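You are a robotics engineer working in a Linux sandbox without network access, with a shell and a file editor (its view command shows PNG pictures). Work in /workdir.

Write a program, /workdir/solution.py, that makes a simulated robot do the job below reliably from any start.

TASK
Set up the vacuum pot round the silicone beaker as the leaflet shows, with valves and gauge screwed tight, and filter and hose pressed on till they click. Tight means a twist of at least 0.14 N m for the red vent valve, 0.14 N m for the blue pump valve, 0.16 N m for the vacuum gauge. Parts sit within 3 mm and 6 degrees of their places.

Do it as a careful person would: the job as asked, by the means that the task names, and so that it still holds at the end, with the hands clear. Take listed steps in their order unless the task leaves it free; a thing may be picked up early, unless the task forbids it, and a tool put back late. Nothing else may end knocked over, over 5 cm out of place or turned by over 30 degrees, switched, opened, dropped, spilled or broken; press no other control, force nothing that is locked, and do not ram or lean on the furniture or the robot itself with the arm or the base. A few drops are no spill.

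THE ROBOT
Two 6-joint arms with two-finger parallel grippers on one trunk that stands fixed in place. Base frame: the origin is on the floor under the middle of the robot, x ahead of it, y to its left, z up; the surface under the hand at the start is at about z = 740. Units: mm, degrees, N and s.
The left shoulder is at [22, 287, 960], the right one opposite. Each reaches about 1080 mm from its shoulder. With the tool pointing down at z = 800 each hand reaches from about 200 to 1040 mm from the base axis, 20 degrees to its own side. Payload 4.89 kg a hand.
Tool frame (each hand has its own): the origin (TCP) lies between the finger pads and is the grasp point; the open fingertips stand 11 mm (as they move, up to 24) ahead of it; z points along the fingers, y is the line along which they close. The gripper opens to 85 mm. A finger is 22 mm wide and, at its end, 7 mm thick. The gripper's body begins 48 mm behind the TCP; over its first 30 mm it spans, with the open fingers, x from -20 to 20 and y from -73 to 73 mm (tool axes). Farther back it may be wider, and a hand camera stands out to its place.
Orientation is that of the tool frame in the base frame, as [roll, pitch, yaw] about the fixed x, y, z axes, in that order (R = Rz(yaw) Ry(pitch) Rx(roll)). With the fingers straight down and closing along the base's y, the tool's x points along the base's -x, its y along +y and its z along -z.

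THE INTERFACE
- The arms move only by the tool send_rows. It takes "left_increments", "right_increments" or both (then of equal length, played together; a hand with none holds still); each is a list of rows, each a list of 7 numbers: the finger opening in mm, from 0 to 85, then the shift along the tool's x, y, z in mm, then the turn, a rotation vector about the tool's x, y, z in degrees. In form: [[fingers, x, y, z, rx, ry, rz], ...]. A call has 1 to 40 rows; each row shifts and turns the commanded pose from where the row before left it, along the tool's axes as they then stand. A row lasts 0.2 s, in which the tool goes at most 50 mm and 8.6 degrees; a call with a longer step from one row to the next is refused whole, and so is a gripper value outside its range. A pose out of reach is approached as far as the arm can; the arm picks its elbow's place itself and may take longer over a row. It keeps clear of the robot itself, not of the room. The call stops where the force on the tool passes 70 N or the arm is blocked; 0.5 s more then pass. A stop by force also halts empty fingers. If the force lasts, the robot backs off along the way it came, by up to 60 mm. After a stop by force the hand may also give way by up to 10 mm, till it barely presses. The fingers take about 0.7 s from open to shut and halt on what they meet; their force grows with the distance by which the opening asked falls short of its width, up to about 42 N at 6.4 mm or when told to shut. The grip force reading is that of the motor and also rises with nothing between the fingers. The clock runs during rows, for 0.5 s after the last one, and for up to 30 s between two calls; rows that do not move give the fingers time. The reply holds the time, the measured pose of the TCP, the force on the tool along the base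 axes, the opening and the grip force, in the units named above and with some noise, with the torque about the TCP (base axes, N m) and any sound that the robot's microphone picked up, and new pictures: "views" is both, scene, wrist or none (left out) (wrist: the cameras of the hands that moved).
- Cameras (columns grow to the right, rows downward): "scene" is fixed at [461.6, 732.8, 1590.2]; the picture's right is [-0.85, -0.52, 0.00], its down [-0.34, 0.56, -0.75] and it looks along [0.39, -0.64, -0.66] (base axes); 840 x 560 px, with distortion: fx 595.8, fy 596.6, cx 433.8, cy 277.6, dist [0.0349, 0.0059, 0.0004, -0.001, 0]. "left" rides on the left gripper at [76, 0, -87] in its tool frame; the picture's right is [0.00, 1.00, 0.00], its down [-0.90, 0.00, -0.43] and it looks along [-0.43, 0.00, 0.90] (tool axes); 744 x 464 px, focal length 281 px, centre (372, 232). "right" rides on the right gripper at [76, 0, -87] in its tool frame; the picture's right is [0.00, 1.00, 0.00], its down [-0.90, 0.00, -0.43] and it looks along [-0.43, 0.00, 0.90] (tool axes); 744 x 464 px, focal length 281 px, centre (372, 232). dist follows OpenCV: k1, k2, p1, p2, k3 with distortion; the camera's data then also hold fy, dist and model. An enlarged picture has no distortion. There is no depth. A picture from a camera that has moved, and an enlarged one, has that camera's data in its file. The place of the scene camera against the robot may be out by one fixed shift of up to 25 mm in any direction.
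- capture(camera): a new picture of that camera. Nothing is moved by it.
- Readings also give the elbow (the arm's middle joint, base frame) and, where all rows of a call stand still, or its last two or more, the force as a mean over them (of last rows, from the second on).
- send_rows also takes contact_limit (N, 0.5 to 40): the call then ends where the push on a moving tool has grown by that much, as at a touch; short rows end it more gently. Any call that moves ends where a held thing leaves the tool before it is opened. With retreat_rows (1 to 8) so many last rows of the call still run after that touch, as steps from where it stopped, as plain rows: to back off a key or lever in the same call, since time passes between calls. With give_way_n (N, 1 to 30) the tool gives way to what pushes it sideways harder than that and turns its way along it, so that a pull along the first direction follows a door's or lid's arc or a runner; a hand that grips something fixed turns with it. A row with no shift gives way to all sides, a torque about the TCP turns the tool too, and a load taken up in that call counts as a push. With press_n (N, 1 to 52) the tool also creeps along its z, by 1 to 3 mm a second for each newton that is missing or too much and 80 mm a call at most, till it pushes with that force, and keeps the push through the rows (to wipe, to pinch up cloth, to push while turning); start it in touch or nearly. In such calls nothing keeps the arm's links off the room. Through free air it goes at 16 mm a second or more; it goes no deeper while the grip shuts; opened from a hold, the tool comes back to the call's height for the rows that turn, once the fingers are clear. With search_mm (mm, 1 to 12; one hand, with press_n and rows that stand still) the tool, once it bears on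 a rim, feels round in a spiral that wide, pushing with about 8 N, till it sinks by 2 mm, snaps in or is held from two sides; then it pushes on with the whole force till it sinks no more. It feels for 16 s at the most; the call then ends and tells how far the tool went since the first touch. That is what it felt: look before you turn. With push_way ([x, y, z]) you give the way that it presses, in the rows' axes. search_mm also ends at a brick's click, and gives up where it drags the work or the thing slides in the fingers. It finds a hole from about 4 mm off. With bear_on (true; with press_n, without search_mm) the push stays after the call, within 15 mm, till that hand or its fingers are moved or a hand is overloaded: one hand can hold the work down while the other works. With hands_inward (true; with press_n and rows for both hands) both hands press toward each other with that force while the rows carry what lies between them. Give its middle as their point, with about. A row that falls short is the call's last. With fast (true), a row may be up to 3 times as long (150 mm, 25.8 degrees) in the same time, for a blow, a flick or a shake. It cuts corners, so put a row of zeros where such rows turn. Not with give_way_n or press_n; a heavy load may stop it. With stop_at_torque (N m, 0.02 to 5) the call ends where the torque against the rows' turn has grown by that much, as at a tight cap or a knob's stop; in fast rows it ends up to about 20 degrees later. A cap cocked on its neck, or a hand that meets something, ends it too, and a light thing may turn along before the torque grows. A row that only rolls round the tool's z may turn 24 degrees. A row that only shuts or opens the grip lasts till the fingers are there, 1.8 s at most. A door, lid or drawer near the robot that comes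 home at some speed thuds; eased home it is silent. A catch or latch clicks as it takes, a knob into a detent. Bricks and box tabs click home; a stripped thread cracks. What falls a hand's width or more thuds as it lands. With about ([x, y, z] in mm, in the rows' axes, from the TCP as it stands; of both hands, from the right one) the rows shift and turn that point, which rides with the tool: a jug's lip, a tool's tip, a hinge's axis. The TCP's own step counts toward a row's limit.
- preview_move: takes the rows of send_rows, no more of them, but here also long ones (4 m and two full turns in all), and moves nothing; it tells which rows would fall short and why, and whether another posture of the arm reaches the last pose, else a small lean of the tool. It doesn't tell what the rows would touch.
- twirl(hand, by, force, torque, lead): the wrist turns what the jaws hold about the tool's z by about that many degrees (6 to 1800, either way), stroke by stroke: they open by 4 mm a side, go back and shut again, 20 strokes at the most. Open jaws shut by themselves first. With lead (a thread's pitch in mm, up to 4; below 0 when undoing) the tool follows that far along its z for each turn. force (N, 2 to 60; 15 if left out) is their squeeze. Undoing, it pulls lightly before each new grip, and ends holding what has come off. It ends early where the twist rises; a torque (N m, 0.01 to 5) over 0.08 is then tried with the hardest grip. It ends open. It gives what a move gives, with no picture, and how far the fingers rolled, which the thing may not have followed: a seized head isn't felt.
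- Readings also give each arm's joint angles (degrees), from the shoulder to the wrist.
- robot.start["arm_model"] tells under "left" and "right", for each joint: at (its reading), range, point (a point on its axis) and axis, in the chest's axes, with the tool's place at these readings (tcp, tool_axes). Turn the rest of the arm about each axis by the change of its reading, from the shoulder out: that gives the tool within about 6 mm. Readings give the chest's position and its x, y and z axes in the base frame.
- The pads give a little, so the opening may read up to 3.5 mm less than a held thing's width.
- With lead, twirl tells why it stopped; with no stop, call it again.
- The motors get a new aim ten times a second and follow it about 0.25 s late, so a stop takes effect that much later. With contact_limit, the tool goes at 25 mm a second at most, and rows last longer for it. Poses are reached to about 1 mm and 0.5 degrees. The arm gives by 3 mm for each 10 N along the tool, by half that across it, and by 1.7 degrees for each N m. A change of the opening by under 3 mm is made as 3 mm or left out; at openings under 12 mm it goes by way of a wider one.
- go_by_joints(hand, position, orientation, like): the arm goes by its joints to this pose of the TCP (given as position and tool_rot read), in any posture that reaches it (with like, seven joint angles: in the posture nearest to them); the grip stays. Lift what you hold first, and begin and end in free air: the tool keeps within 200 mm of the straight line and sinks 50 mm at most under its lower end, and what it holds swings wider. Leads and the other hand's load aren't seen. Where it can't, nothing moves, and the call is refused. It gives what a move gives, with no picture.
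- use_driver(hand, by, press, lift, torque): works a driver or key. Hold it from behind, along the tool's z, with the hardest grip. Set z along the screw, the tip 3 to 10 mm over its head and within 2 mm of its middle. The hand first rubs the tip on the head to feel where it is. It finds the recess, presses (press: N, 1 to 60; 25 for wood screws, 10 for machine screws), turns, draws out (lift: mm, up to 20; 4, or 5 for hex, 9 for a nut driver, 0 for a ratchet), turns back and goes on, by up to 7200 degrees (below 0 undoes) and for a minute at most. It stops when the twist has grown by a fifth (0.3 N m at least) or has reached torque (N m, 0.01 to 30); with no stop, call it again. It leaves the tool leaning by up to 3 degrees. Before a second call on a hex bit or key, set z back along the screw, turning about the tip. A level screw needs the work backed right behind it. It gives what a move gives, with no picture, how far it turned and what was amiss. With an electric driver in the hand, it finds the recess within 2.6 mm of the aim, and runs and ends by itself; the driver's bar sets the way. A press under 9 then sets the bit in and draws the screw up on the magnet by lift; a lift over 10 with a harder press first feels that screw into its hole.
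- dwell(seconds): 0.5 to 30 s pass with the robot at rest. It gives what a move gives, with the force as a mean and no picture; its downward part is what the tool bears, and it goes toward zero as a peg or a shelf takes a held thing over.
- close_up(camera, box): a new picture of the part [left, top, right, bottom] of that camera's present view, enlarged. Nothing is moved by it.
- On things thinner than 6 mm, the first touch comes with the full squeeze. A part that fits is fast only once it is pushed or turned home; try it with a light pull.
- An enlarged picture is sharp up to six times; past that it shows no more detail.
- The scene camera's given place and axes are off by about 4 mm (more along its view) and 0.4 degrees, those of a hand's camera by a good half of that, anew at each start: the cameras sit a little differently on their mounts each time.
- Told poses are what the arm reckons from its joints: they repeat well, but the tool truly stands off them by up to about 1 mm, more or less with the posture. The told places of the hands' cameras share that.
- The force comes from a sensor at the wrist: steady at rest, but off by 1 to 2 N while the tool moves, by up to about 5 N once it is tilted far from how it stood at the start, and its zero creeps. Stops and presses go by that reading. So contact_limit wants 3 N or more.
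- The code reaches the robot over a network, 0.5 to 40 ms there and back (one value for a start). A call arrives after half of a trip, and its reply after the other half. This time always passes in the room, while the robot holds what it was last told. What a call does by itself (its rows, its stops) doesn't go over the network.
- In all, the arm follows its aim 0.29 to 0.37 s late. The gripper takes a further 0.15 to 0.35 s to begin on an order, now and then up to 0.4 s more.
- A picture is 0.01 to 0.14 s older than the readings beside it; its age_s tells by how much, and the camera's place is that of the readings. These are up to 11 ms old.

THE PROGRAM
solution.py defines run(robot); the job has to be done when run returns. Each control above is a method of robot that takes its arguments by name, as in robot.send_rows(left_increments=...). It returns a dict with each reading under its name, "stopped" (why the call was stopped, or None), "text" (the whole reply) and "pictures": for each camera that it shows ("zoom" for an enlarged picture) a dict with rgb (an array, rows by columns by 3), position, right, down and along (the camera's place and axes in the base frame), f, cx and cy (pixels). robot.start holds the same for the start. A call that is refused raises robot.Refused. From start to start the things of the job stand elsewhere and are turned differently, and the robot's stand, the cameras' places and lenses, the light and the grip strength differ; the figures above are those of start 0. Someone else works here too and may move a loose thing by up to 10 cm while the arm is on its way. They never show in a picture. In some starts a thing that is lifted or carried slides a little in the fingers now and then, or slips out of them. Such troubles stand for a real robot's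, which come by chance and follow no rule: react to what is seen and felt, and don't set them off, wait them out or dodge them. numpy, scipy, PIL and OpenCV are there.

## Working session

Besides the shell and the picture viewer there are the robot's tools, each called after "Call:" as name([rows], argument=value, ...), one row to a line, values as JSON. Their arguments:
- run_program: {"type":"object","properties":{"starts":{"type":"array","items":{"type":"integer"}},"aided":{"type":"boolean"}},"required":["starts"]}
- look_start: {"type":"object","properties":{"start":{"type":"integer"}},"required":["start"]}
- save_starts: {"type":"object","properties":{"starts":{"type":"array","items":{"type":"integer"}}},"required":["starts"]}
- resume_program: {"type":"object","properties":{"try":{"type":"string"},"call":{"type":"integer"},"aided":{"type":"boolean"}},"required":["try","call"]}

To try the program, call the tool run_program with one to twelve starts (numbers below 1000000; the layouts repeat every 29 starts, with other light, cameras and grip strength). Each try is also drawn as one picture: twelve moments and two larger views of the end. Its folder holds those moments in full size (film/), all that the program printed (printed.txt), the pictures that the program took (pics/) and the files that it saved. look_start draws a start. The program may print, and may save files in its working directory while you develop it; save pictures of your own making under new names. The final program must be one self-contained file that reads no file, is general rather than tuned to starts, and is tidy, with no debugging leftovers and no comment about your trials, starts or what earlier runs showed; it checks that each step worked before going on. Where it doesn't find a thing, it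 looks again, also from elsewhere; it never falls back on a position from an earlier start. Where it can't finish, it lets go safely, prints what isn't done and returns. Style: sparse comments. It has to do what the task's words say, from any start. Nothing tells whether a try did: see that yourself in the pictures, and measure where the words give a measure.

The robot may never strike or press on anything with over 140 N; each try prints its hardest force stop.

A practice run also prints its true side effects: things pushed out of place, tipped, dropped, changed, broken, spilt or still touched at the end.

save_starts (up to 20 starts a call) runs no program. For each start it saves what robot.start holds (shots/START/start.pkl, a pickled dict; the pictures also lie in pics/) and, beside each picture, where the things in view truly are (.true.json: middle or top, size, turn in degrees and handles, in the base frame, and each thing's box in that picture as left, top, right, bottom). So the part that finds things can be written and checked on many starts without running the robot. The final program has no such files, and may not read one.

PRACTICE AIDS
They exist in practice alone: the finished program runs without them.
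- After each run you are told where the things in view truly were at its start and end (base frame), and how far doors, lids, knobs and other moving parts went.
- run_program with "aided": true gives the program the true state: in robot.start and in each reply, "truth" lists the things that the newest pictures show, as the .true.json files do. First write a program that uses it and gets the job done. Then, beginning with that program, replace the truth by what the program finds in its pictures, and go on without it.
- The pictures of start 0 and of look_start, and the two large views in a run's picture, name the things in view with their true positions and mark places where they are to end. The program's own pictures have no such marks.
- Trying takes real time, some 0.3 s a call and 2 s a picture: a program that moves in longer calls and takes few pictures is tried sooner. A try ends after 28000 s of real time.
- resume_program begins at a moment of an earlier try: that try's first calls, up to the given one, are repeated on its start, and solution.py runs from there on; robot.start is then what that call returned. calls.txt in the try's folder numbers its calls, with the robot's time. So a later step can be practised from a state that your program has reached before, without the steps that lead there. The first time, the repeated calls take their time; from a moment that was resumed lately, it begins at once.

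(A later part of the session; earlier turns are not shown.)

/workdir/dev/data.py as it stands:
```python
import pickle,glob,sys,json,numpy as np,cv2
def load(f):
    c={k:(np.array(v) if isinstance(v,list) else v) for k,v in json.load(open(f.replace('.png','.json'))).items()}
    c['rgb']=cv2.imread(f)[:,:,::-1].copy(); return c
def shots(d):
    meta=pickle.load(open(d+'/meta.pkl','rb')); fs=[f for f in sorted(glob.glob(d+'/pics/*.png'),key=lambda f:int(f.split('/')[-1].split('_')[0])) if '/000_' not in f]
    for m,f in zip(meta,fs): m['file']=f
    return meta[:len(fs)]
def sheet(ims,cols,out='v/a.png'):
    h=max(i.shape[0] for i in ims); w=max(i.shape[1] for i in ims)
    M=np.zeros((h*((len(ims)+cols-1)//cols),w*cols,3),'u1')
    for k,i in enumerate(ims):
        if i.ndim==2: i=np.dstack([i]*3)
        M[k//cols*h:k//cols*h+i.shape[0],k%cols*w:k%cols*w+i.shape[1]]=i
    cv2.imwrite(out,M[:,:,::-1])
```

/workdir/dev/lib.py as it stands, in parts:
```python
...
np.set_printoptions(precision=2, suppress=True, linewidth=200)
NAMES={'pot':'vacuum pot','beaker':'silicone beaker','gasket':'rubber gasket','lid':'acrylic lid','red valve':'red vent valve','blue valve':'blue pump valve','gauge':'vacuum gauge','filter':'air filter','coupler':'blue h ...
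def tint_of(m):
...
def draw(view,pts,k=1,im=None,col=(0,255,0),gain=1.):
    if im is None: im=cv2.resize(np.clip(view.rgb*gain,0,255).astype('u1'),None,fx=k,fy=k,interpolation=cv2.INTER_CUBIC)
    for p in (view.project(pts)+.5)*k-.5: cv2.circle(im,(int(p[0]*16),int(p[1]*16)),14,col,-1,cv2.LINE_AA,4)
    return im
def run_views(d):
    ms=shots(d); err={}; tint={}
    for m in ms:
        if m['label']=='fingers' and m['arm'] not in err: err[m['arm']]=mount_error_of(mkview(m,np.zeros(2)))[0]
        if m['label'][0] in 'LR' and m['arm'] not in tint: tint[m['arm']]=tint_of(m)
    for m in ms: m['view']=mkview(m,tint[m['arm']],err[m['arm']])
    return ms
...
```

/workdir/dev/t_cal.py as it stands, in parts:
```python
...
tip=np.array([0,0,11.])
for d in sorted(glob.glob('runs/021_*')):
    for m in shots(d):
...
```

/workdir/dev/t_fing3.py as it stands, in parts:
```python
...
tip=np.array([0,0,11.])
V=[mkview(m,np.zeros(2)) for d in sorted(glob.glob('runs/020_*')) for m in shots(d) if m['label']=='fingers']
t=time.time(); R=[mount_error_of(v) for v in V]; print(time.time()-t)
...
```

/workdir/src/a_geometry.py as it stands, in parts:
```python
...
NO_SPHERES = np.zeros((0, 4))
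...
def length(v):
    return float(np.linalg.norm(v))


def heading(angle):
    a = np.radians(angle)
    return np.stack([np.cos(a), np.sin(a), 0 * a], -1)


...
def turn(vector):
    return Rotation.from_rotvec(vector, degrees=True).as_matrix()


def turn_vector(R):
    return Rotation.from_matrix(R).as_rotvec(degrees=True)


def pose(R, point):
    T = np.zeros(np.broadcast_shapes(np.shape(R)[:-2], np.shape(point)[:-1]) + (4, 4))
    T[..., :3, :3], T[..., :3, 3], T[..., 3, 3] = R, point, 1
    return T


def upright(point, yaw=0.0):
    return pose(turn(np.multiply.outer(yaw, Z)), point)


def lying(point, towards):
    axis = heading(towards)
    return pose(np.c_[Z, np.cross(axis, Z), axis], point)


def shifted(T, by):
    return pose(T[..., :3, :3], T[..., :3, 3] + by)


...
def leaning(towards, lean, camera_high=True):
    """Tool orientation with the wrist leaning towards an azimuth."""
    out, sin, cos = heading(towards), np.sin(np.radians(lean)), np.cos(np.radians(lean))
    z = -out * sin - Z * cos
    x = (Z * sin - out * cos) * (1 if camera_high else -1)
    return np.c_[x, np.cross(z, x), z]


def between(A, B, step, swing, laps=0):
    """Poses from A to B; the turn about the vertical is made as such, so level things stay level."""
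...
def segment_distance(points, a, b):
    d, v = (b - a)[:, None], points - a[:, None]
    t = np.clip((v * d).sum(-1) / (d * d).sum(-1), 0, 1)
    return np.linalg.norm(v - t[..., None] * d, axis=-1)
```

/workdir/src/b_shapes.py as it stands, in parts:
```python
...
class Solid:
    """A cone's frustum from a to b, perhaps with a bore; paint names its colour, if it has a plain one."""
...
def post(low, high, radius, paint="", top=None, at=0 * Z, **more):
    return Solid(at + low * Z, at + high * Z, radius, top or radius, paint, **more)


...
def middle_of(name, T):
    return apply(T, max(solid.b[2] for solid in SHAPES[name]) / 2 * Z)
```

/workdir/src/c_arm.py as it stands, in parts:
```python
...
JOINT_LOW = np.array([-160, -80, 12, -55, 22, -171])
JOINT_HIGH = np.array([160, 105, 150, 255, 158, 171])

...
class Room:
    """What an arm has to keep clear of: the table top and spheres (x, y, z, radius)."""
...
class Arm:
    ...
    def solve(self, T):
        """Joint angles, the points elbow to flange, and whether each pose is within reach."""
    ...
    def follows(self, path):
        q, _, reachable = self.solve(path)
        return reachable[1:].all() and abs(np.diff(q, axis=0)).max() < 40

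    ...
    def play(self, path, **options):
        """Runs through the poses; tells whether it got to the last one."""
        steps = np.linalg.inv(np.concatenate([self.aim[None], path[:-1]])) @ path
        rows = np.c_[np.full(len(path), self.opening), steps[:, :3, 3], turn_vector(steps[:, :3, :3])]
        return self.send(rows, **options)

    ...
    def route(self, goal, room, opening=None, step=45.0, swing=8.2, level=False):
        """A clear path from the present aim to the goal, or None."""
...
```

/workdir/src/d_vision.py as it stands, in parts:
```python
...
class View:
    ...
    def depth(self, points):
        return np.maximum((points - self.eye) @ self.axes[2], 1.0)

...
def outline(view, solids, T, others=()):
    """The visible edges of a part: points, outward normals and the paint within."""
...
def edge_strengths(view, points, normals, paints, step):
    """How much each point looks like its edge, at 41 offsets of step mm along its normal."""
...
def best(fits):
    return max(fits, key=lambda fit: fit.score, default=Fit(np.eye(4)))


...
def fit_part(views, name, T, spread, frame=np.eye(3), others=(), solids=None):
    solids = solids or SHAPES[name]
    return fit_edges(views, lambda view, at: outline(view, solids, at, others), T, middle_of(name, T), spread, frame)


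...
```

Call:
run_program(starts=[0], aided=true)

```text
start 0: the program ran to its end; ended at 21 s after 14 calls; force stops 0; side effects: none; picture: runs/023_start0/film.png
truly, at the start (base frame, mm): vacuum pot middle [787.0, 30.0, 929.0], turned -92.0 degrees; silicone beaker middle [633.0, 115.0, 918.0], turned 71.0 degrees; rubber gasket middle [940.0, 270.0, 887.0], turned -90.0 degrees; acrylic lid middle [712.0, 385.0, 899.0], turned -22.0 degrees; red vent valve middle [940.0, -144.0, 891.0], turned 129.0 degrees; blue pump valve middle [616.0, -77.0, 891.0], turned -62.0 degrees; vacuum gauge middle [893.0, -247.0, 897.0], turned 138.0 degrees; air filter middle [719.0, -233.0, 887.0], turned 106.0 degrees; blue hose coupler middle [766.0, -227.0, 886.0], turned 166.0 degrees; gauge block middle [855.0, -170.0, 885.0], turned -90.0 degrees
truly, at the end (base frame, mm): vacuum pot middle [787.0, 30.0, 929.0], turned -92.0 degrees; silicone beaker middle [633.0, 115.0, 918.0], turned 71.0 degrees; rubber gasket middle [940.0, 270.0, 887.0], turned -90.0 degrees; acrylic lid middle [712.0, 385.0, 899.0], turned -22.0 degrees; red vent valve middle [940.0, -144.0, 891.0], turned 129.0 degrees; blue pump valve middle [616.0, -77.0, 891.0], turned -62.0 degrees; vacuum gauge middle [893.0, -247.0, 897.0], turned 138.0 degrees; air filter middle [719.0, -233.0, 887.0], turned 106.0 degrees; blue hose coupler middle [766.0, -227.0, 886.0], turned 166.0 degrees; gauge block middle [855.0, -170.0, 885.0], turned -90.0 degrees; blue vacuum hose middle [910.0, -70.0, 887.0]; long mould wall middle [806.0, -430.0, 777.0], turned 0.0 degrees
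eet the robot's body; short by 2.0 mm and 8.0 degrees)"]
None ['clock: 20.9', "left hand out of reach, approached as far as the arm can: row 30 (row 30: the arm would meet the robot's body; short by 2.0 mm and 8.0 degrees)", "left joints allow a turn about the tool's z of: [0.0, -120.0]"] {'stopped': None, 'text': "left hand would fall short: row 30, 31, 32, 33, 34, 35, 36 (row 30: the arm would meet the robot's body; short by 2.0 mm and 8.0 degrees; another posture of the arm reaches the last pose)", 'left hand would fall short': "row 30, 31, 32, 33, 34, 35, 36 (row 30: the arm would meet the robot's body; short by 2.0 mm and 8.0 degrees; another posture of the arm reaches the last pose)", 'truth': [{'name': 'vacuum pot', 'centre': [787.0, 30.0, 929.0], 'size': [236.0, 177.0, 102.0], 'yaw': -92.0, 'tilt': 0, 'foot_top_z': [878.0, 980.0]}, {'name': 'silicone beaker', 'centre': [633.0, 115.0, 918.0], 'size': [57.0, 57.0, 80.0], 'yaw': 71.0, 'tilt': 0, 'foot_top_z': [878.0, 958.0]}, {'name': 'rubber gasket', 'centre': [940.0, 270.0, 887.0], 'size': [195.0, 195.0, 18.0], 'yaw': -90.0, 'tilt': 0, 'foot_top_z': [878.0, 896.0]}, {'name': 'acrylic lid', 'centre': [712.0, 385.0, 899.0], 'size': [177.0, 177.0, 43.0], 'yaw': -22.0, 'tilt': 0, 'foot_top_z': [878.0, 921.0]}, {'name': 'red vent valve', 'centre': [940.0, -144.0, 891.0], 'size': [27.0, 27.0, 54.0], 'yaw': 129.0, 'tilt': 90, 'foot_top_z': [878.0, 905.0]}, {'name': 'blue pump valve', 'centre': [616.0, -77.0, 891.0], 'size': [27.0, 27.0, 54.0], 'yaw': -62.0, 'tilt': 90, 'foot_top_z': [878.0, 905.0]}, {'name': 'vacuum gauge', 'centre': [893.0, -247.0, 897.0], 'size': [47.0, 47.0, 39.0], 'yaw': 138.0, 'tilt': 0, 'foot_top_z': [878.0, 917.0]}, {'name': 'air filter', 'centre': [719.0, -233.0, 887.0], 'size': [19.0, 19.0, 36.0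], 'yaw': 106.0, 'tilt': 90, 'foot_top_z': [878.0, 897.0]}, {'name': 'blue hose coupler', 'centre': [766.0, -227.0, 886.0], 'size': [19.0, 30.0, 36.0], 'yaw': 166.0, 'tilt': 90, 'foot_top_z': [875.0, 898.0]}, {'name': 'gauge block', 'centre': [855.0, -170.0, 885.0], 'size': [80.0, 60.0, 14.0], 'yaw': -90.0, 'tilt': 0, 'foot_top_z': [878.0, 892.0]}, {'name': 'blue vacuum hose', 'centre': [910.0, -70.0, 887.0], 'corners': [[743.0, -232.0, 884.0], [1094.0, -23.0, 908.0], [1080.0, 42.0, 893.0], [728.0, -201.0, 884.0]], 'top_z': 908.0}, {'name': 'long mould wall', 'centre': [806.0, -430.0, 777.0], 'size': [122.0, 9.0, 62.0], 'yaw': 0.0, 'tilt': 0, 'foot_top_z': [746.0, 808.0]}], 'pictures': {}}
```

```bash
cd /workdir; cat > dev/e17.py <<'E'
import pickle,re
def run(robot):
    A={n:Arm(robot,n) for n in ('left','right')}; rng=np.random.default_rng(int(abs(A['left'].pose[0,3])*10)); out=[]
    high=Room(878+130,NO_SPHERES); park=lambda a:pose(leaning(0,0),(450,620*a.side,1200))
    for a in A.values(): a.play(a.route(park(a),high))
    for a in A.values():
      for az in (150*a.side,60*a.side):
        p=a.route(pose(leaning(az,20,False),(700,150*a.side,1100)),high)
        if p is None or not a.play(p): print('nogo'); continue
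        for k in range(110):
            for _ in range(3000):
                G=pose(leaning(rng.uniform(-180,180),rng.uniform(0,70))@turn(Z*rng.choice([0,180,rng.uniform(0,360)])),(rng.uniform(500,1050),a.side*rng.uniform(-250,480),rng.uniform(890,1200)))
                q,_,ok=a.solve(G[None])
                if not ok[0]: continue
                if k%2 and 40<q[0,4]<140 and -20<q[0,3]<200: continue
                p=between(a.aim,G,45,8.2,rng.choice([0,0,1,-1]))
                if len(p)<=40 and a.follows(np.concatenate([a.aim[None],p])): break
            else: continue
            steps=np.linalg.inv(np.concatenate([a.aim[None],p[:-1]]))@p; rows=np.c_[np.full(len(p),85),steps[:,:3,3],turn_vector(steps[:,:3,:3])].tolist()
            out.append((a.name,p,robot.preview_move(**{a.name+'_increments':rows})['text']))
      a.play(a.route(park(a),high))
    pickle.dump(out,open('pv.pkl','wb')); print(len(out),sum('short' in o[2] for o in out))
E
cat src/a_geometry.py src/c_arm.py dev/dbg.py dev/e17.py > solution.py
```

```text
(no output)
```

Call:
run_program(starts=[0,1,2], aided=true)

```text
start 0: the program ran to its end; ended at 41 s after 448 calls; force stops 0; side effects: none; picture: runs/024_start0/film.png
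truly, at the start (base frame, mm): vacuum pot middle [787.0, 30.0, 929.0], turned -92.0 degrees; silicone beaker middle [633.0, 115.0, 918.0], turned 71.0 degrees; rubber gasket middle [940.0, 270.0, 887.0], turned -90.0 degrees; acrylic lid middle [712.0, 385.0, 899.0], turned -22.0 degrees; red vent valve middle [940.0, -144.0, 891.0], turned 129.0 degrees; blue pump valve middle [616.0, -77.0, 891.0], turned -62.0 degrees; vacuum gauge middle [893.0, -247.0, 897.0], turned 138.0 degrees; air filter middle [719.0, -233.0, 887.0], turned 106.0 degrees; blue hose coupler middle [766.0, -227.0, 886.0], turned 166.0 degrees; gauge block middle [855.0, -170.0, 885.0], turned -90.0 degrees
truly, at the end (base frame, mm): vacuum pot middle [787.0, 30.0, 929.0], turned -92.0 degrees; silicone beaker middle [633.0, 115.0, 918.0], turned 71.0 degrees; rubber gasket middle [940.0, 270.0, 887.0], turned -90.0 degrees; acrylic lid middle [712.0, 385.0, 899.0], turned -22.0 degrees; red vent valve middle [940.0, -144.0, 891.0], turned 129.0 degrees; blue pump valve middle [616.0, -77.0, 891.0], turned -62.0 degrees; vacuum gauge middle [893.0, -247.0, 897.0], turned 138.0 degrees; air filter middle [719.0, -233.0, 887.0], turned 106.0 degrees; blue hose coupler middle [766.0, -227.0, 886.0], turned 166.0 degrees
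440 19

start 1: the program ran to its end; ended at 48 s after 448 calls; force stops 0; side effects: none; picture: runs/024_start1/film.png
truly, at the start (base frame, mm): vacuum pot middle [652.0, 29.0, 929.0], turned -94.0 degrees; silicone beaker middle [695.0, -183.0, 918.0], turned 8.0 degrees; rubber gasket middle [880.0, 325.0, 887.0], turned -91.0 degrees; acrylic lid middle [667.0, 313.0, 899.0], turned -97.0 degrees; red vent valve middle [735.0, -248.0, 891.0], turned 177.0 degrees; blue pump valve middle [598.0, -200.0, 891.0], turned 153.0 degrees; vacuum gauge middle [929.0, -165.0, 897.0], turned -57.0 degrees; air filter middle [872.0, -280.0, 887.0], turned -145.0 degrees; blue hose coupler middle [858.0, -42.0, 896.0], turned -10.0 degrees
truly, at the end (base frame, mm): vacuum pot middle [652.0, 29.0, 929.0], turned -94.0 degrees; silicone beaker middle [695.0, -183.0, 918.0], turned 8.0 degrees; rubber gasket middle [880.0, 325.0, 887.0], turned -91.0 degrees; acrylic lid middle [667.0, 313.0, 899.0], turned -97.0 degrees; red vent valve middle [735.0, -248.0, 891.0], turned 177.0 degrees; blue pump valve middle [598.0, -200.0, 891.0], turned 153.0 degrees; vacuum gauge middle [929.0, -165.0, 897.0], turned -57.0 degrees; air filter middle [872.0, -280.0, 887.0], turned -145.0 degrees; blue hose coupler middle [858.0, -42.0, 896.0], turned -10.0 degrees
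440 21

start 2: the program ran to its end; ended at 44 s after 448 calls; force stops 0; side effects: none; picture: runs/024_start2/film.png
truly, at the start (base frame, mm): vacuum pot middle [792.0, 34.0, 929.0], turned -90.0 degrees; silicone beaker middle [638.0, -177.0, 918.0], turned -96.0 degrees; rubber gasket middle [940.0, 270.0, 887.0], turned -90.0 degrees; acrylic lid middle [707.0, 338.0, 899.0], turned -145.0 degrees; red vent valve middle [712.0, -257.0, 891.0], turned -87.0 degrees; blue pump valve middle [978.0, -198.0, 891.0], turned 176.0 degrees; vacuum gauge middle [654.0, 24.0, 897.0], turned -105.0 degrees; air filter middle [633.0, -60.0, 887.0], turned -108.0 degrees; blue hose coupler middle [814.0, -261.0, 887.0], turned -135.0 degrees; gauge block middle [855.0, -170.0, 885.0], turned -90.0 degrees
truly, at the end (base frame, mm): vacuum pot middle [792.0, 34.0, 929.0], turned -90.0 degrees; silicone beaker middle [638.0, -177.0, 918.0], turned -96.0 degrees; rubber gasket middle [940.0, 270.0, 887.0], turned -90.0 degrees; acrylic lid middle [707.0, 338.0, 899.0], turned -145.0 degrees; red vent valve middle [712.0, -257.0, 891.0], turned -87.0 degrees; blue pump valve middle [978.0, -198.0, 891.0], turned 176.0 degrees; vacuum gauge middle [654.0, 24.0, 897.0], turned -105.0 degrees; air filter middle [633.0, -60.0, 887.0], turned -108.0 degrees; blue hose coupler middle [814.0, -261.0, 887.0], turned -135.0 degrees
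440 26
```

```bash
cd /workdir; cat > dev/t_pv.py <<'E'
from lib import *
import re,collections
class Rb: start=pickle.load(open('shots/0/start.pkl','rb'))
A={n:Arm(Rb,n) for n in ('left','right')}
good=[];bad=[];why=collections.Counter()
def feat(a,p):
    q,ch,_=a.solve(p)
    cam=p[:,:3,:3]@[85,0,-108]+p[:,:3,3]; body=p[:,:3,:3]@[0,0,-110]+p[:,:3,3]
    d=lambda P:np.array([segment_distance(x[None],c[0:1],c[1:2])[0,0] for x,c in zip(P,ch)])
    return np.c_[q,d(cam),d(body),ch[:,3]*[1,a.side,1]]
for f in glob.glob('runs/024_*/pv.pkl'):
    for n,p,t in pickle.load(open(f,'rb')):
        F=feat(A[n],p)
        if 'would fall short' in t:
            m=re.search(r'\(row (\d+): ([^;]*)',t); k=int(m[1])-1; why[m[2]]+=1; good.append(F[:k]); bad.append(F[k])
        else: good.append(F)
print(why); G=np.vstack(good);B=np.array(bad); np.set_printoptions(precision=0)
print(B[np.argsort(B[:,4])][::2]); print(len(G),np.sort(G[:,6])[:20],np.sort(G[:,7])[:20])
E
python dev/t_pv.py
```

```text
Counter({"the arm would meet the robot's body": 66})
[[  52.   50.   70.  143.  147. -117.  140.  126.  416. -263. 1072.]
 [  49.   21.  108.  149.  147. -113.  135.  126.  317.  -87. 1140.]
 [  47.   58.   28.  104.  147. -111.  133.  125.  543. -287. 1248.]
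 [  35.   36.   78.  131.  148.   75.  173.  124.  557.  -97. 1167.]
 [  38.   42.   98.  168.  148. -122.  147.  124.  473.  -69. 1026.]
 [  27.   30.  100.  123.  148. -118.  142.  124.  544.   20. 1062.]
 [   3.   61.   52.  143.  148. -125.  150.  124.  871.  238. 1064.]
 [  38.   13.  115.  152.  148. -118.  141.  124.  371.   11. 1175.]
 [  43.   39.   72.  130.  148. -112.  134.  124.  504. -171. 1182.]
 [  50.   53.   61.  125.  148.   78.  175.  123.  467. -278. 1073.]
 [  44.   23.  105.  146.  149. -111.  133.  123.  379.  -73. 1144.]
 [  34.   26.   80.  129.  149.   64.  160.  123.  529.  -60. 1272.]
 [   7.   63.   56.  152.  149.   53.  147.  123.  845.  194. 1018.]
 [  29.   43.   55.  110.  149.   77.  173.  123.  676.  -70. 1237.]
 [  17.   21.  101.  142.  149. -113.  135.  123.  576.  125. 1183.]
 [  45.   43.   49.  115.  150. -142.  168.  122.  512. -224. 1291.]
 [   3.    6.  109.  148.  150. -126.  151.  122.  537.  258. 1265.]
 [  37.   16.  107.  133.  150.   77.  172.  122.  418.  -12. 1178.]
 [  25.   31.   72.   94.  150.   59.  152.  122.  641.    3. 1219.]
 [  33.   49.   62.  142.  150.   55.  146.  121.  633. -111. 1153.]
 [  44.   42.   85.  149.  150. -116.  139.  121.  466. -155. 1084.]
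 [  41.   33.   88.  145.  151.   63.  156.  121.  471. -109. 1156.]
 [  10.   43.   94.  160.  151.   50.  139.  121.  678.  180. 1019.]
 [  14.    7.  127.  145.  151. -102.  120.  121.  447.  188. 1124.]
 [  61.   49.   64.  122.  151. -100.  117.  120.  324. -326. 1096.]
 [  43.   66.   37.  123.  152.   69.  160.  119.  603. -267. 1067.]
 [  29.    6.  111.  152.  152. -128.  153.  119.  408.   70. 1260.]
 [  31.   10.  123.  149.  153.   72.  161.  118.  382.   72. 1136.]
 [  30.   17.  107.  155.  153.   56.  142.  118.  457.   36. 1199.]
 [  34.   51.   58.   71.  153.   30.  107.  117.  631. -125. 1034.]
 [  42.   23.   87.  112.  154.   48.  130.  117.  438. -104. 1224.]
 [   6.   53.   63.  115.  155.  -89.  104.  115.  836.  208. 1041.]
 [   6.   38.   84.  119.  156.  -86.  100.  114.  734.  213. 1080.]]
18029 [34. 41. 43. 43. 46. 47. 48. 49. 50. 50. 51. 52. 53. 53. 53. 53. 54. 55. 55. 56.] [113. 113. 114. 114. 114. 114. 115. 115. 116. 116. 116. 116. 117. 118. 118. 119. 119. 119. 119. 120.]
```

```bash
cd /workdir; cat >> dev/t_pv.py <<'E'
print(B[:,4].min()); g=G[G[:,4]<143]; print(g[np.argsort(g[:,6])][:200:14]); print((g[:,6]<85).mean())
E
python dev/t_pv.py | tail -18
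```

```text
18029 [34. 41. 43. 43. 46. 47. 48. 49. 50. 50. 51. 52. 53. 53. 53. 53. 54. 55. 55. 56.] [113. 113. 114. 114. 114. 114. 115. 115. 116. 116. 116. 116. 117. 118. 118. 119. 119. 119. 119. 120.]
146.83234067221574
[[  34.   58.   31.   32.  141.  -27.   50.  133.  650. -144. 1116.]
 [  44.   26.   63.   81.  140.  -32.   59.  136.  456. -147. 1331.]
 [  52.   35.   54.   64.  140.  -59.   65.  135.  406. -232. 1271.]
 [  16.   41.   46.   66.  142.  -64.   69.  132.  757.   82. 1271.]
 [  26.   26.   94.  101.  139.  -65.   73.  137.  555.   26. 1114.]
 [  28.   43.   43.   66.  135.  -64.   76.  143.  681.  -60. 1273.]
 [  39.   28.   59.   71.  139.  -70.   78.  137.  509. -114. 1331.]
 [  12.   47.   59.   86.  130.  -61.   81.  150.  797.  131. 1113.]
 [  30.   21.   65.   64.  128.  -57.   82.  154.  543.  -15. 1349.]
 [  27.   19.   79.   82.  131.  -67.   84.  149.  556.   21. 1284.]
 [   7.   33.   75.   97.  138.  -74.   85.  138.  740.  196. 1169.]
 [  30.   44.   64.  116.  130.  -24.   87.  151.  661.  -76. 1150.]
 [  53.   51.   77.  175.  142.   -1.   88.  133.  377. -227. 1067.]
 [   9.    9.   90.   88.  133.  -74.   89.  146.  584.  197. 1295.]
 [  18.   28.   63.   51.  129.  -71.   90.  151.  657.   87. 1264.]]
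0.008033037280081461
```

```bash
cd /workdir; cat > dev/t_cal2.py <<'E'
from lib import *
ms=run_views('runs/021_start0'); ims=[]; seen={}
inv={v:k for k,v in NAMES.items()}
for m in ms:
    n=inv.get(m['label'],m['label'])
    if n not in ('lid','gasket','pot','beaker','gauge'): continue
    seen[n]=seen.get(n,0)+1
    if n=='lid' and seen[n] not in (1,3): continue
    t=m['truth'][NAMES[n]]; v=m['view']; c=t['centre']
    f=fit_part([v],n,upright([c[0],c[1],878],t['yaw']),[3,3,1,0,0,2 if n in('pot','lid') else 0]); print(n,round(f.score,2),f.pose[:3,3]-[c[0],c[1],878])
    ims.append(draw(v,outline(v,SHAPES[n],f.pose)[0][::2],1,gain=1.3)[:,72:-72])
sheet(ims[:12],3)
E
python dev/t_cal2.py
```

```text
lid 0.48 [0.01 0.84 1.67]
lid 0.36 [ 1.43 -0.43  2.06]
gasket 0.39 [ 0.19  0.41 -1.65]
gasket 0.52 [ 1.9  -3.   -0.72]
pot 0.53 [ 0.06  0.99 -0.08]
pot 0.44 [ 0.64  0.53 -0.18]
pot 0.45 [-0.48 -2.43 -0.  ]
beaker 0.67 [0.66 0.77 2.03]
beaker 0.56 [-0.08  1.13  1.78]
beaker 0.46 [ 3.5  -3.74 -0.41]
gauge 0.46 [ 0.38 -0.56  1.87]
gauge 0.4 [-0.52 -0.14  0.8 ]
```

View /workdir/v/a.png

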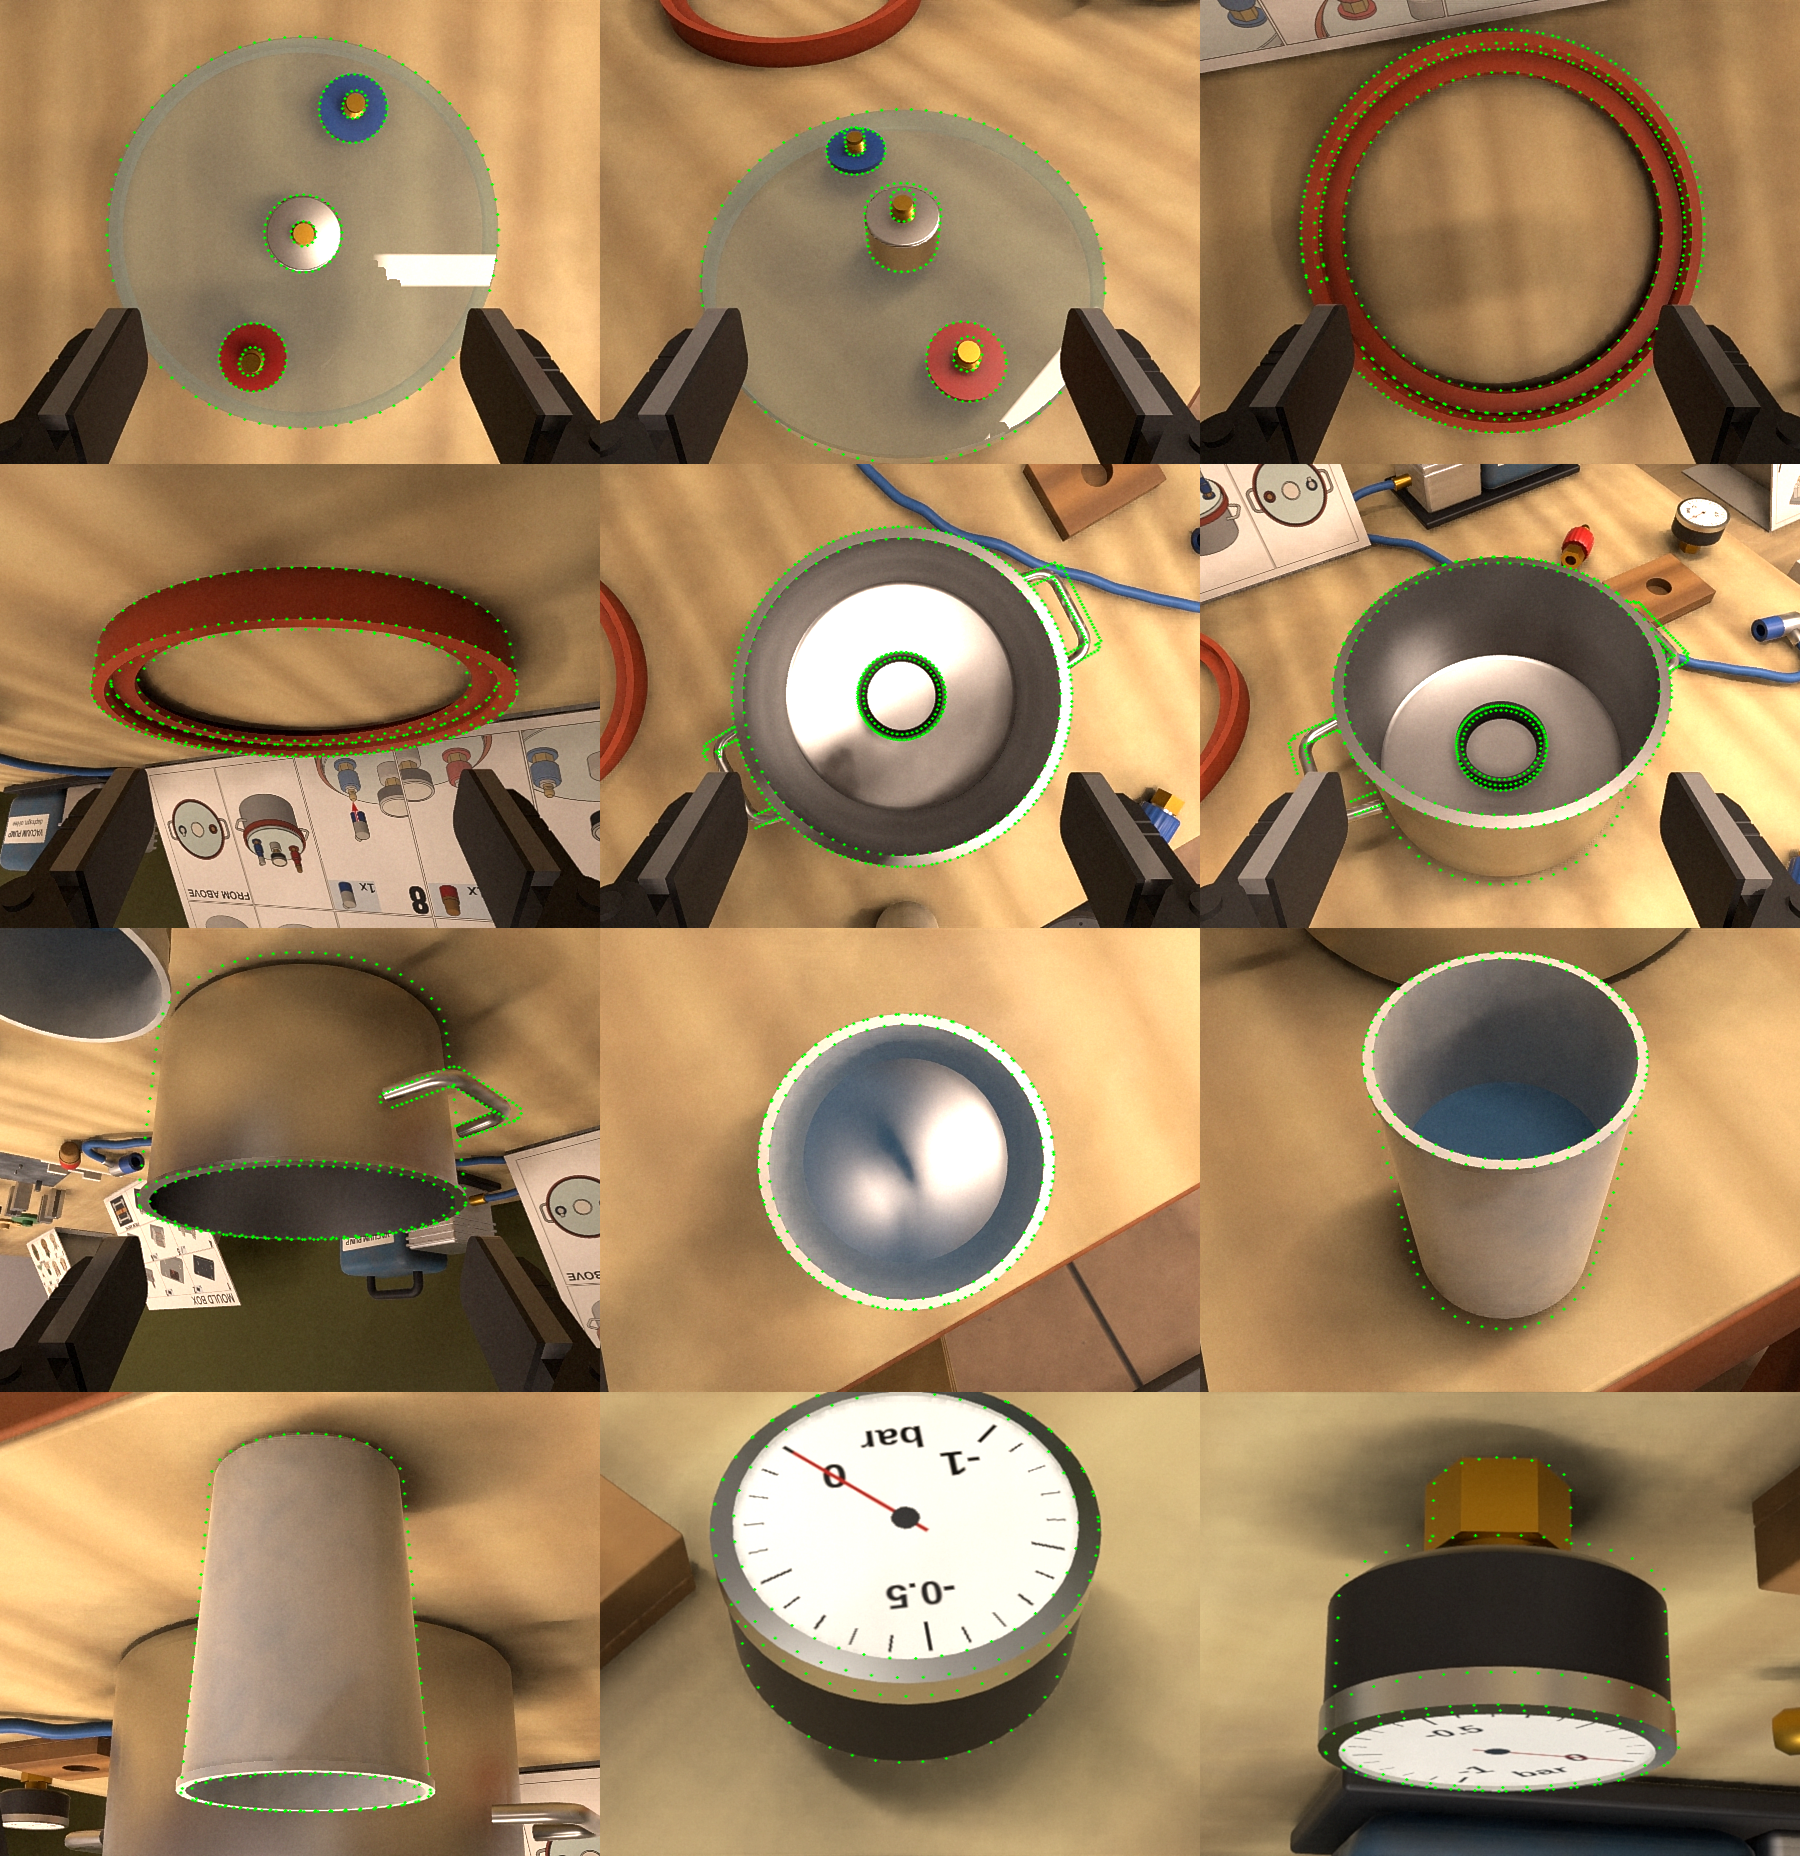

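```bash
cd /workdir; sed -i 's/JOINT_HIGH = np.array(\[160, 105, 150, 255, 158, 171\])/JOINT_HIGH = np.array([160, 105, 150, 255, 141, 171])/' src/c_arm.py
cat > dev/t_dims.py <<'E'
from lib import *
inv={v:k for k,v in NAMES.items()}
def hnd(side,p):
    b=np.array([[83,-p['hy'],p['hz']],[p['hc'],-p['hy2'],p['hz']],[p['hx'],-p['hy3'],p['hz']],[p['hx'],p['hy3'],p['hz']],[p['hc'],p['hy2'],p['hz']],[83,p['hy'],p['hz']]])*[side,1,1]
    return [Solid(a,c,p['hr'],p['hr']) for a,c in zip(b,b[1:])]
def vlv(p,c): return [post(0,p['h'],p['hr'],'brass'),post(p['b0'],p['b1'],p['br'],c),post(p['b1'],p['c1'],p['cr']),post(p['c1'],p['n1'],p['nr'],'brass'),post(p['n1'],54,p['nr'],'brass',top=p['nt'])]
VP=dict(h=11,hr=9.7,b0=13.3,b1=35.3,br=13.3,c1=39.5,cr=7,n1=50,nr=4.5,nt=3)
M={'pot':(lambda p:[post(p['w0'],p['f0'],p['wr'],bore=p['bore']),post(p['f0'],102,88.5,bore=p['bore']),post(8,p['r1'],p['rr'],bore=p['rb'])]+hnd(1,p)+hnd(-1,p),dict(w0=2,f0=99,wr=85,bore=82.5,r1=16,rr=31,rb=27,hy=27,hz=72,hc=109,hy2=26,hx=114,hy3=20,hr=3.5)),
 'beaker':(lambda p:[post(0,p['f0'],p['r0'],top=p['r1'],bore=p['bore']),post(p['f0'],80,28.5,bore=p['bore'])],dict(f0=78,r0=23.5,r1=27.8,bore=26.5)),
 'gasket':(lambda p:[post(0,18,97.5,'red',bore=p['b']),post(p['l0'],p['l1'],p['b'],bore=p['lb'])],dict(b=91,l0=7,l1=11,lb=79.4)),
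 'lid':(lambda p:[post(0,12,88.5,opaque=False),post(12,p['b1'],p['br']),post(p['b1'],43,p['sr'],'brass')]+[s for c,k in (('blue',1),('red',-1)) for s in (post(12,p['d1'],p['dr'],c,at=k*p['port']*X),post(p['d1'],p['s1'],p['sr'],'brass',at=k*p['port']*X))],dict(b1=34,br=15.7,sr=4.8,d1=15,dr=15,port=60,s1=25)),
 'gauge':(lambda p:[post(0,p['h'],p['hr'],'brass'),post(p['c0'],p['c1'],p['cr']),post(p['c1'],p['top'],23.5,bore=p['b'])],dict(h=11,hr=9.7,c0=19,c1=34.5,cr=22.7,top=39,b=20.7)),
 'red valve':(lambda p:vlv(p,'red'),VP),'blue valve':(lambda p:vlv(p,'blue'),dict(VP)),
 'filter':(lambda p:[post(0,p['s'],p['sr'],'red'),post(p['s'],p['c'],p['cr'],'bronze'),post(p['c'],36,p['r0'],'bronze',top=p['r1'])],dict(s=16.5,sr=9.5,c=20.5,cr=9.5,r0=8.5,r1=7.2)),
 'coupler':(lambda p:[post(0,p['s'],p['sr'],'blue'),post(p['s'],p['top'],p['hr']),Solid(np.array([p['hr'],0,p['bz']]),np.array([p['bx'],0,p['bz']]),p['br'],p['br']),Solid(np.array([p['bx'],0,p['bz']]),np.array([26,0,p['bz']]),p['tr'],p['tr'],'blue')],dict(s=16.5,sr=9.5,top=36,hr=9.3,bz=27.5,bx=20.5,br=4.7,tr=3.8))}
S={n:[] for n in M}
for d in sorted(glob.glob('runs/021_*'))+sorted(glob.glob('runs/020_*'))[:8]:
    for m in run_views(d):
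        n=inv.get(m['label'],m['label'])
        if n not in M: continue
        t=m['truth'][NAMES[n]]; v=m['view']; c=np.array(t['centre']); sol=M[n][0](M[n][1]); L=max(s.b[2] for s in sol); fits=[]
        if t['tilt']<20:
            if n=='coupler': continue
            fits=[fit_part([v],n,upright([c[0],c[1],878],t['yaw']),[3,3,1,0,0,2 if n in('pot','lid') else 0],solids=sol)]; sp=[2,2,2,.3,.3,1]
        else:
            for a in range(4):
                for roll in ((90,-90) if n=='coupler' else (0,)):
                    az=t['yaw']+90*a; T=lying(np.array([c[0],c[1],878+max(s.ra for s in sol)])-L/2*heading(az),az)@upright(0*Z,roll)
                    if roll: T=shifted(T,-5.5*T[:3,0])
                    fits.append(fit_part([v],n,T,[4,4,1,0,0,10],solids=sol))
            sp=[2,2,1,3,3,2]
        f=best(fits)
        if '020' in d: sp[2]=.3
        S[n].append([v,f.pose,sp,c,d])
def sc(n,p):
    sol=M[n][0](p); tot=0
    for v,T,*_ in S[n]:
        pts,nr,pa=outline(v,sol,T); step=max(.2,.6*float(v.depth(T[:3,3]))/v.focal); tot+=edge_strengths(v,pts,nr,pa,step)[:,20].mean()
    return tot/len(S[n])
for n in sys.argv[1:]:
    n=n.replace('_',' '); p=M[n][1]; s0=sc(n,p)
    for it,st in enumerate((1,.5,.3,.15,.15)):
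        for k in p:
            c=[(sc(n,{**p,k:p[k]+d*st})-.0003*abs(d),d) for d in (-2,-1,0,1,2)]; p[k]+=max(c)[1]*st
        for e in S[n]: e[1]=fit_part([e[0]],n,e[1],e[2],solids=M[n][0](p)).pose
    print(n,len(S[n]),round(s0,2),round(sc(n,p),2),{k:round(x,2) for k,x in p.items()})
    if n in('lid','pot','gasket','beaker','gauge'):
        R=np.array([np.r_[(T[:3,3]-[c[0],c[1],878]),(T[:3,3]-[c[0],c[1],878])@v.tool[:3,:3]] for v,T,sp,c,d in S[n] if '021' in d]); print('  world/tool mean',R.mean(0),'sd',R.std(0))
        if n=='lid': print(R[:8])
E
(python dev/t_dims.py lid gasket beaker gauge filter > /tmp/o1 &  python dev/t_dims.py pot red_valve blue_valve coupler > /tmp/o2; wait); cat /tmp/o1 /tmp/o2
```

```text
lid 22 0.5 0.6 {'b1': 31.85, 'br': 15.7, 'sr': 4.3, 'd1': 15.3, 'dr': 14.85, 'port': 60.0, 's1': 22.15}
  world/tool mean [ 0.84 -0.63  2.95 -0.77 -0.45 -1.91] sd [0.95 0.84 0.8  2.42 0.89 0.99]
[[ 0.02  0.81  2.03  0.88 -0.8  -1.84]
 [ 0.72 -0.66  2.27  1.56 -0.73 -1.77]
 [ 1.29 -0.19  2.57  2.75 -0.79 -0.39]
 [ 1.   -1.38  3.09 -2.89 -1.38 -1.48]
 [-1.29 -2.15  2.83 -3.35 -1.65 -0.64]
 [-0.02 -1.45  2.06  0.02 -1.46 -2.05]
 [ 0.85  0.25  2.05 -0.25 -0.85 -2.05]
 [-1.75 -0.63  2.23 -0.62 -1.77 -2.21]]
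gasket 6 0.57 0.67 {'b': 92.3, 'l0': 7.0, 'l1': 10.85, 'lb': 80.7}
  world/tool mean [ 1.61 -1.29 -1.18 -1.86 -0.15  2.49] sd [1.78 1.39 1.34 1.27 0.93 0.62]/workdir/src/a_geometry.py:24: RuntimeWarning: invalid value encountered in divide
  return v / np.linalg.norm(v, axis=-1, keepdims=True)
Traceback (most recent call last):
  File "/workdir/dev/t_dims.py", line 44, in <module>
    c=[(sc(n,{**p,k:p[k]+d*st})-.0003*abs(d),d) for d in (-2,-1,0,1,2)]; p[k]+=max(c)[1]*st
        ~~^^^^^^^^^^^^^^^^^^^^^
  File "/workdir/dev/t_dims.py", line 38, in sc
    pts,nr,pa=outline(v,sol,T); step=max(.2,.6*float(v.depth(T[:3,3]))/v.focal); tot+=edge_strengths(v,pts,nr,pa,step)[:,20].mean()
              ~~~~~~~^^^^^^^^^
  File "/workdir/src/d_vision.py", line 119, in outline
    edges.append((*hull_edge(view, apply(T, solid.hull_points()), spacing), solid.paint))
                   ~~~~~~~~~^^^^^^^^^^^^^^^^^^^^^^^^^^^^^^^^^^^^^^^^^^^^^^
  File "/workdir/src/d_vision.py", line 107, in hull_edge
    count = int(np.clip(run[-1] * view.depth(points).mean() / view.focal / spacing, 12, 160))
ValueError: cannot convert float NaN to integer
/workdir/src/a_geometry.py:24: RuntimeWarning: invalid value encountered in divide
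  return v / np.linalg.norm(v, axis=-1, keepdims=True)
Traceback (most recent call last):
  File "/workdir/dev/t_dims.py", line 44, in <module>
    c=[(sc(n,{**p,k:p[k]+d*st})-.0003*abs(d),d) for d in (-2,-1,0,1,2)]; p[k]+=max(c)[1]*st
        ~~^^^^^^^^^^^^^^^^^^^^^
  File "/workdir/dev/t_dims.py", line 38, in sc
    pts,nr,pa=outline(v,sol,T); step=max(.2,.6*float(v.depth(T[:3,3]))/v.focal); tot+=edge_strengths(v,pts,nr,pa,step)[:,20].mean()
              ~~~~~~~^^^^^^^^^
  File "/workdir/src/d_vision.py", line 119, in outline
    edges.append((*hull_edge(view, apply(T, solid.hull_points()), spacing), solid.paint))
                   ~~~~~~~~~^^^^^^^^^^^^^^^^^^^^^^^^^^^^^^^^^^^^^^^^^^^^^^
  File "/workdir/src/d_vision.py", line 107, in hull_edge
    count = int(np.clip(run[-1] * view.depth(points).mean() / view.focal / spacing, 12, 160))
ValueError: cannot convert float NaN to integer
```

```bash
cd /workdir; python - <<'E'
s=open('dev/t_dims.py').read()
s=s.replace("[post(0,12,88.5,opaque=False),post(12,p['b1'],p['br']),post(p['b1'],43,p['sr'],'brass')]","[post(p['z0'],15,p['R'],opaque=False),post(15,p['b1'],p['br']),post(p['b1'],p['g1'],p['sr'],'brass')]").replace("post(12,p['d1'],p['dr'],c,at=k*p['port']*X),post(p['d1'],p['s1'],p['sr'],'brass',at=k*p['port']*X)","post(15,p['d1'],p['dr'],c,at=k*60*X),post(p['d1'],p['s1'],p['sr'],'brass',at=k*60*X)").replace("dict(b1=34,br=15.7,sr=4.8,d1=15,dr=15,port=60,s1=25)","dict(z0=3,R=88.5,b1=35,g1=43,br=15.7,sr=4.3,d1=18,dr=15,s1=25)")
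s=s.replace("[post(0,18,97.5,'red',bore=p['b']),post(p['l0'],p['l1'],p['b'],bore=p['lb'])],dict(b=91,l0=7,l1=11,lb=79.4)","[post(p['z0'],18,96.5,'red',bore=p['b']),post(p['l0'],p['l1'],p['b'],bore=p['lb'])],dict(z0=0,b=91.3,l0=7,l1=11,lb=79.8)")
s=s.replace("sol=M[n][0](p); tot=0","sol=M[n][0](p); tot=0\n    if any(length(x.b-x.a)<.6 for x in sol): return -1")
s=s.replace("    if n in('lid','pot','gasket','beaker','gauge'):\n","    pickle.dump([(d,middle_of(n,T),T[:3,3],c,v.eye,v.tool) for v,T,sp,c,d in S[n]],open(f'/tmp/res_{n}.pkl','wb'))\n    if 0:\n")
open('dev/t_dims.py','w').write(s)
E
(python dev/t_dims.py lid gasket beaker gauge filter > /tmp/o1 &  python dev/t_dims.py pot red_valve blue_valve coupler > /tmp/o2; wait); cat /tmp/o1 /tmp/o2
cat > /tmp/reg.py <<'E'
import pickle,numpy as np
np.set_printoptions(precision=2,suppress=True,linewidth=200)
parts=['lid','gasket','pot','beaker','gauge']; rows=[];rhs=[];keys={}
def col(k): return keys.setdefault(k,len(keys))
D=[]
for n in parts:
    for d,mid,foot,c,eye,tool in pickle.load(open(f'/tmp/res_{n}.pkl','rb')):
        if '021' not in d: continue
        r=foot-[c[0],c[1],878]
        for i in range(3):
            e={col(('k',n)):(mid-eye)[i]/100,col('bz'):tool[i,2],col('bx'):tool[i,0]}
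            if i==2: e[col(('h',n))]=1
            else: e[col((d,n,i))]=1
            D.append((e,r[i]))
for k in list(keys):
    if len(k)==3 and isinstance(k,tuple): D.append(({keys[k]:1.},0))
A=np.zeros((len(D),len(keys)));b=np.array([x[1] for x in D])
for j,(e,_) in enumerate(D):
    for k,v in e.items(): A[j,k]=v
x=np.linalg.lstsq(A,b,rcond=None)[0]; r=A@x-b; C=np.linalg.inv(A.T@A)*r.var(); print('rms',r.std())
for k,i in keys.items():
    if not(len(k)==3 and isinstance(k,tuple)): print(k,round(x[i],2),round(C[i,i]**.5,2))
E
python /tmp/reg.py
```

```text
lid 22 0.6 0.63 {'z0': 1.85, 'R': 88.35, 'b1': 35.0, 'g1': 41.5, 'br': 15.7, 'sr': 4.3, 'd1': 18.15, 'dr': 14.85, 's1': 25.0}
gasket 6 0.66 0.67 {'z0': 0.0, 'b': 91.3, 'l0': 7.0, 'l1': 11.0, 'lb': 79.8}
beaker 14 0.52 0.6 {'f0': 79.0, 'r0': 23.5, 'r1': 26.8, 'bore': 26.8}
gauge 12 0.49 0.55 {'h': 11.0, 'hr': 9.85, 'c0': 18.85, 'c1': 33.9, 'cr': 23.3, 'top': 39.15, 'b': 21.15}
filter 12 0.63 0.72 {'s': 16.35, 'sr': 9.2, 'c': 20.2, 'cr': 9.5, 'r0': 8.65, 'r1': 7.35}
pot 9 0.52 0.62 {'w0': 4.0, 'f0': 101.3, 'wr': 85.0, 'bore': 83.0, 'r1': 17.5, 'rr': 31.0, 'rb': 25.0, 'hy': 27.5, 'hz': 71.0, 'hc': 107.3, 'hy2': 26.0, 'hx': 113.0, 'hy3': 18.0, 'hr': 2.0}
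red valve 12 0.53 0.65 {'h': 11.45, 'hr': 10.15, 'b0': 13.45, 'b1': 35.3, 'br': 13.6, 'c1': 39.5, 'cr': 8.0, 'n1': 51.65, 'nr': 4.5, 'nt': 2.7}
blue valve 12 0.54 0.61 {'h': 11.0, 'hr': 9.7, 'b0': 13.3, 'b1': 35.0, 'br': 13.3, 'c1': 39.35, 'cr': 8.0, 'n1': 51.65, 'nr': 4.5, 'nt': 2.55}
coupler 9 0.45 0.56 {'s': 15.65, 'sr': 9.2, 'top': 35.0, 'hr': 9.3, 'bz': 27.5, 'bx': 20.05, 'br': 4.7, 'tr': 3.65}
rms 0.5647194397203934
('k', 'lid') 5.79 1.46
bz -9.2 2.65
bx 4.44 1.26
('h', 'lid') 1.16 0.23
('k', 'gasket') 5.46 1.34
('h', 'gasket') 1.46 0.36
('k', 'pot') 4.44 1.09
('h', 'pot') 2.37 0.4
('k', 'beaker') 4.93 1.41
('h', 'beaker') 1.62 0.35
('k', 'gauge') 5.37 1.68
('h', 'gauge') 0.56 0.43
```

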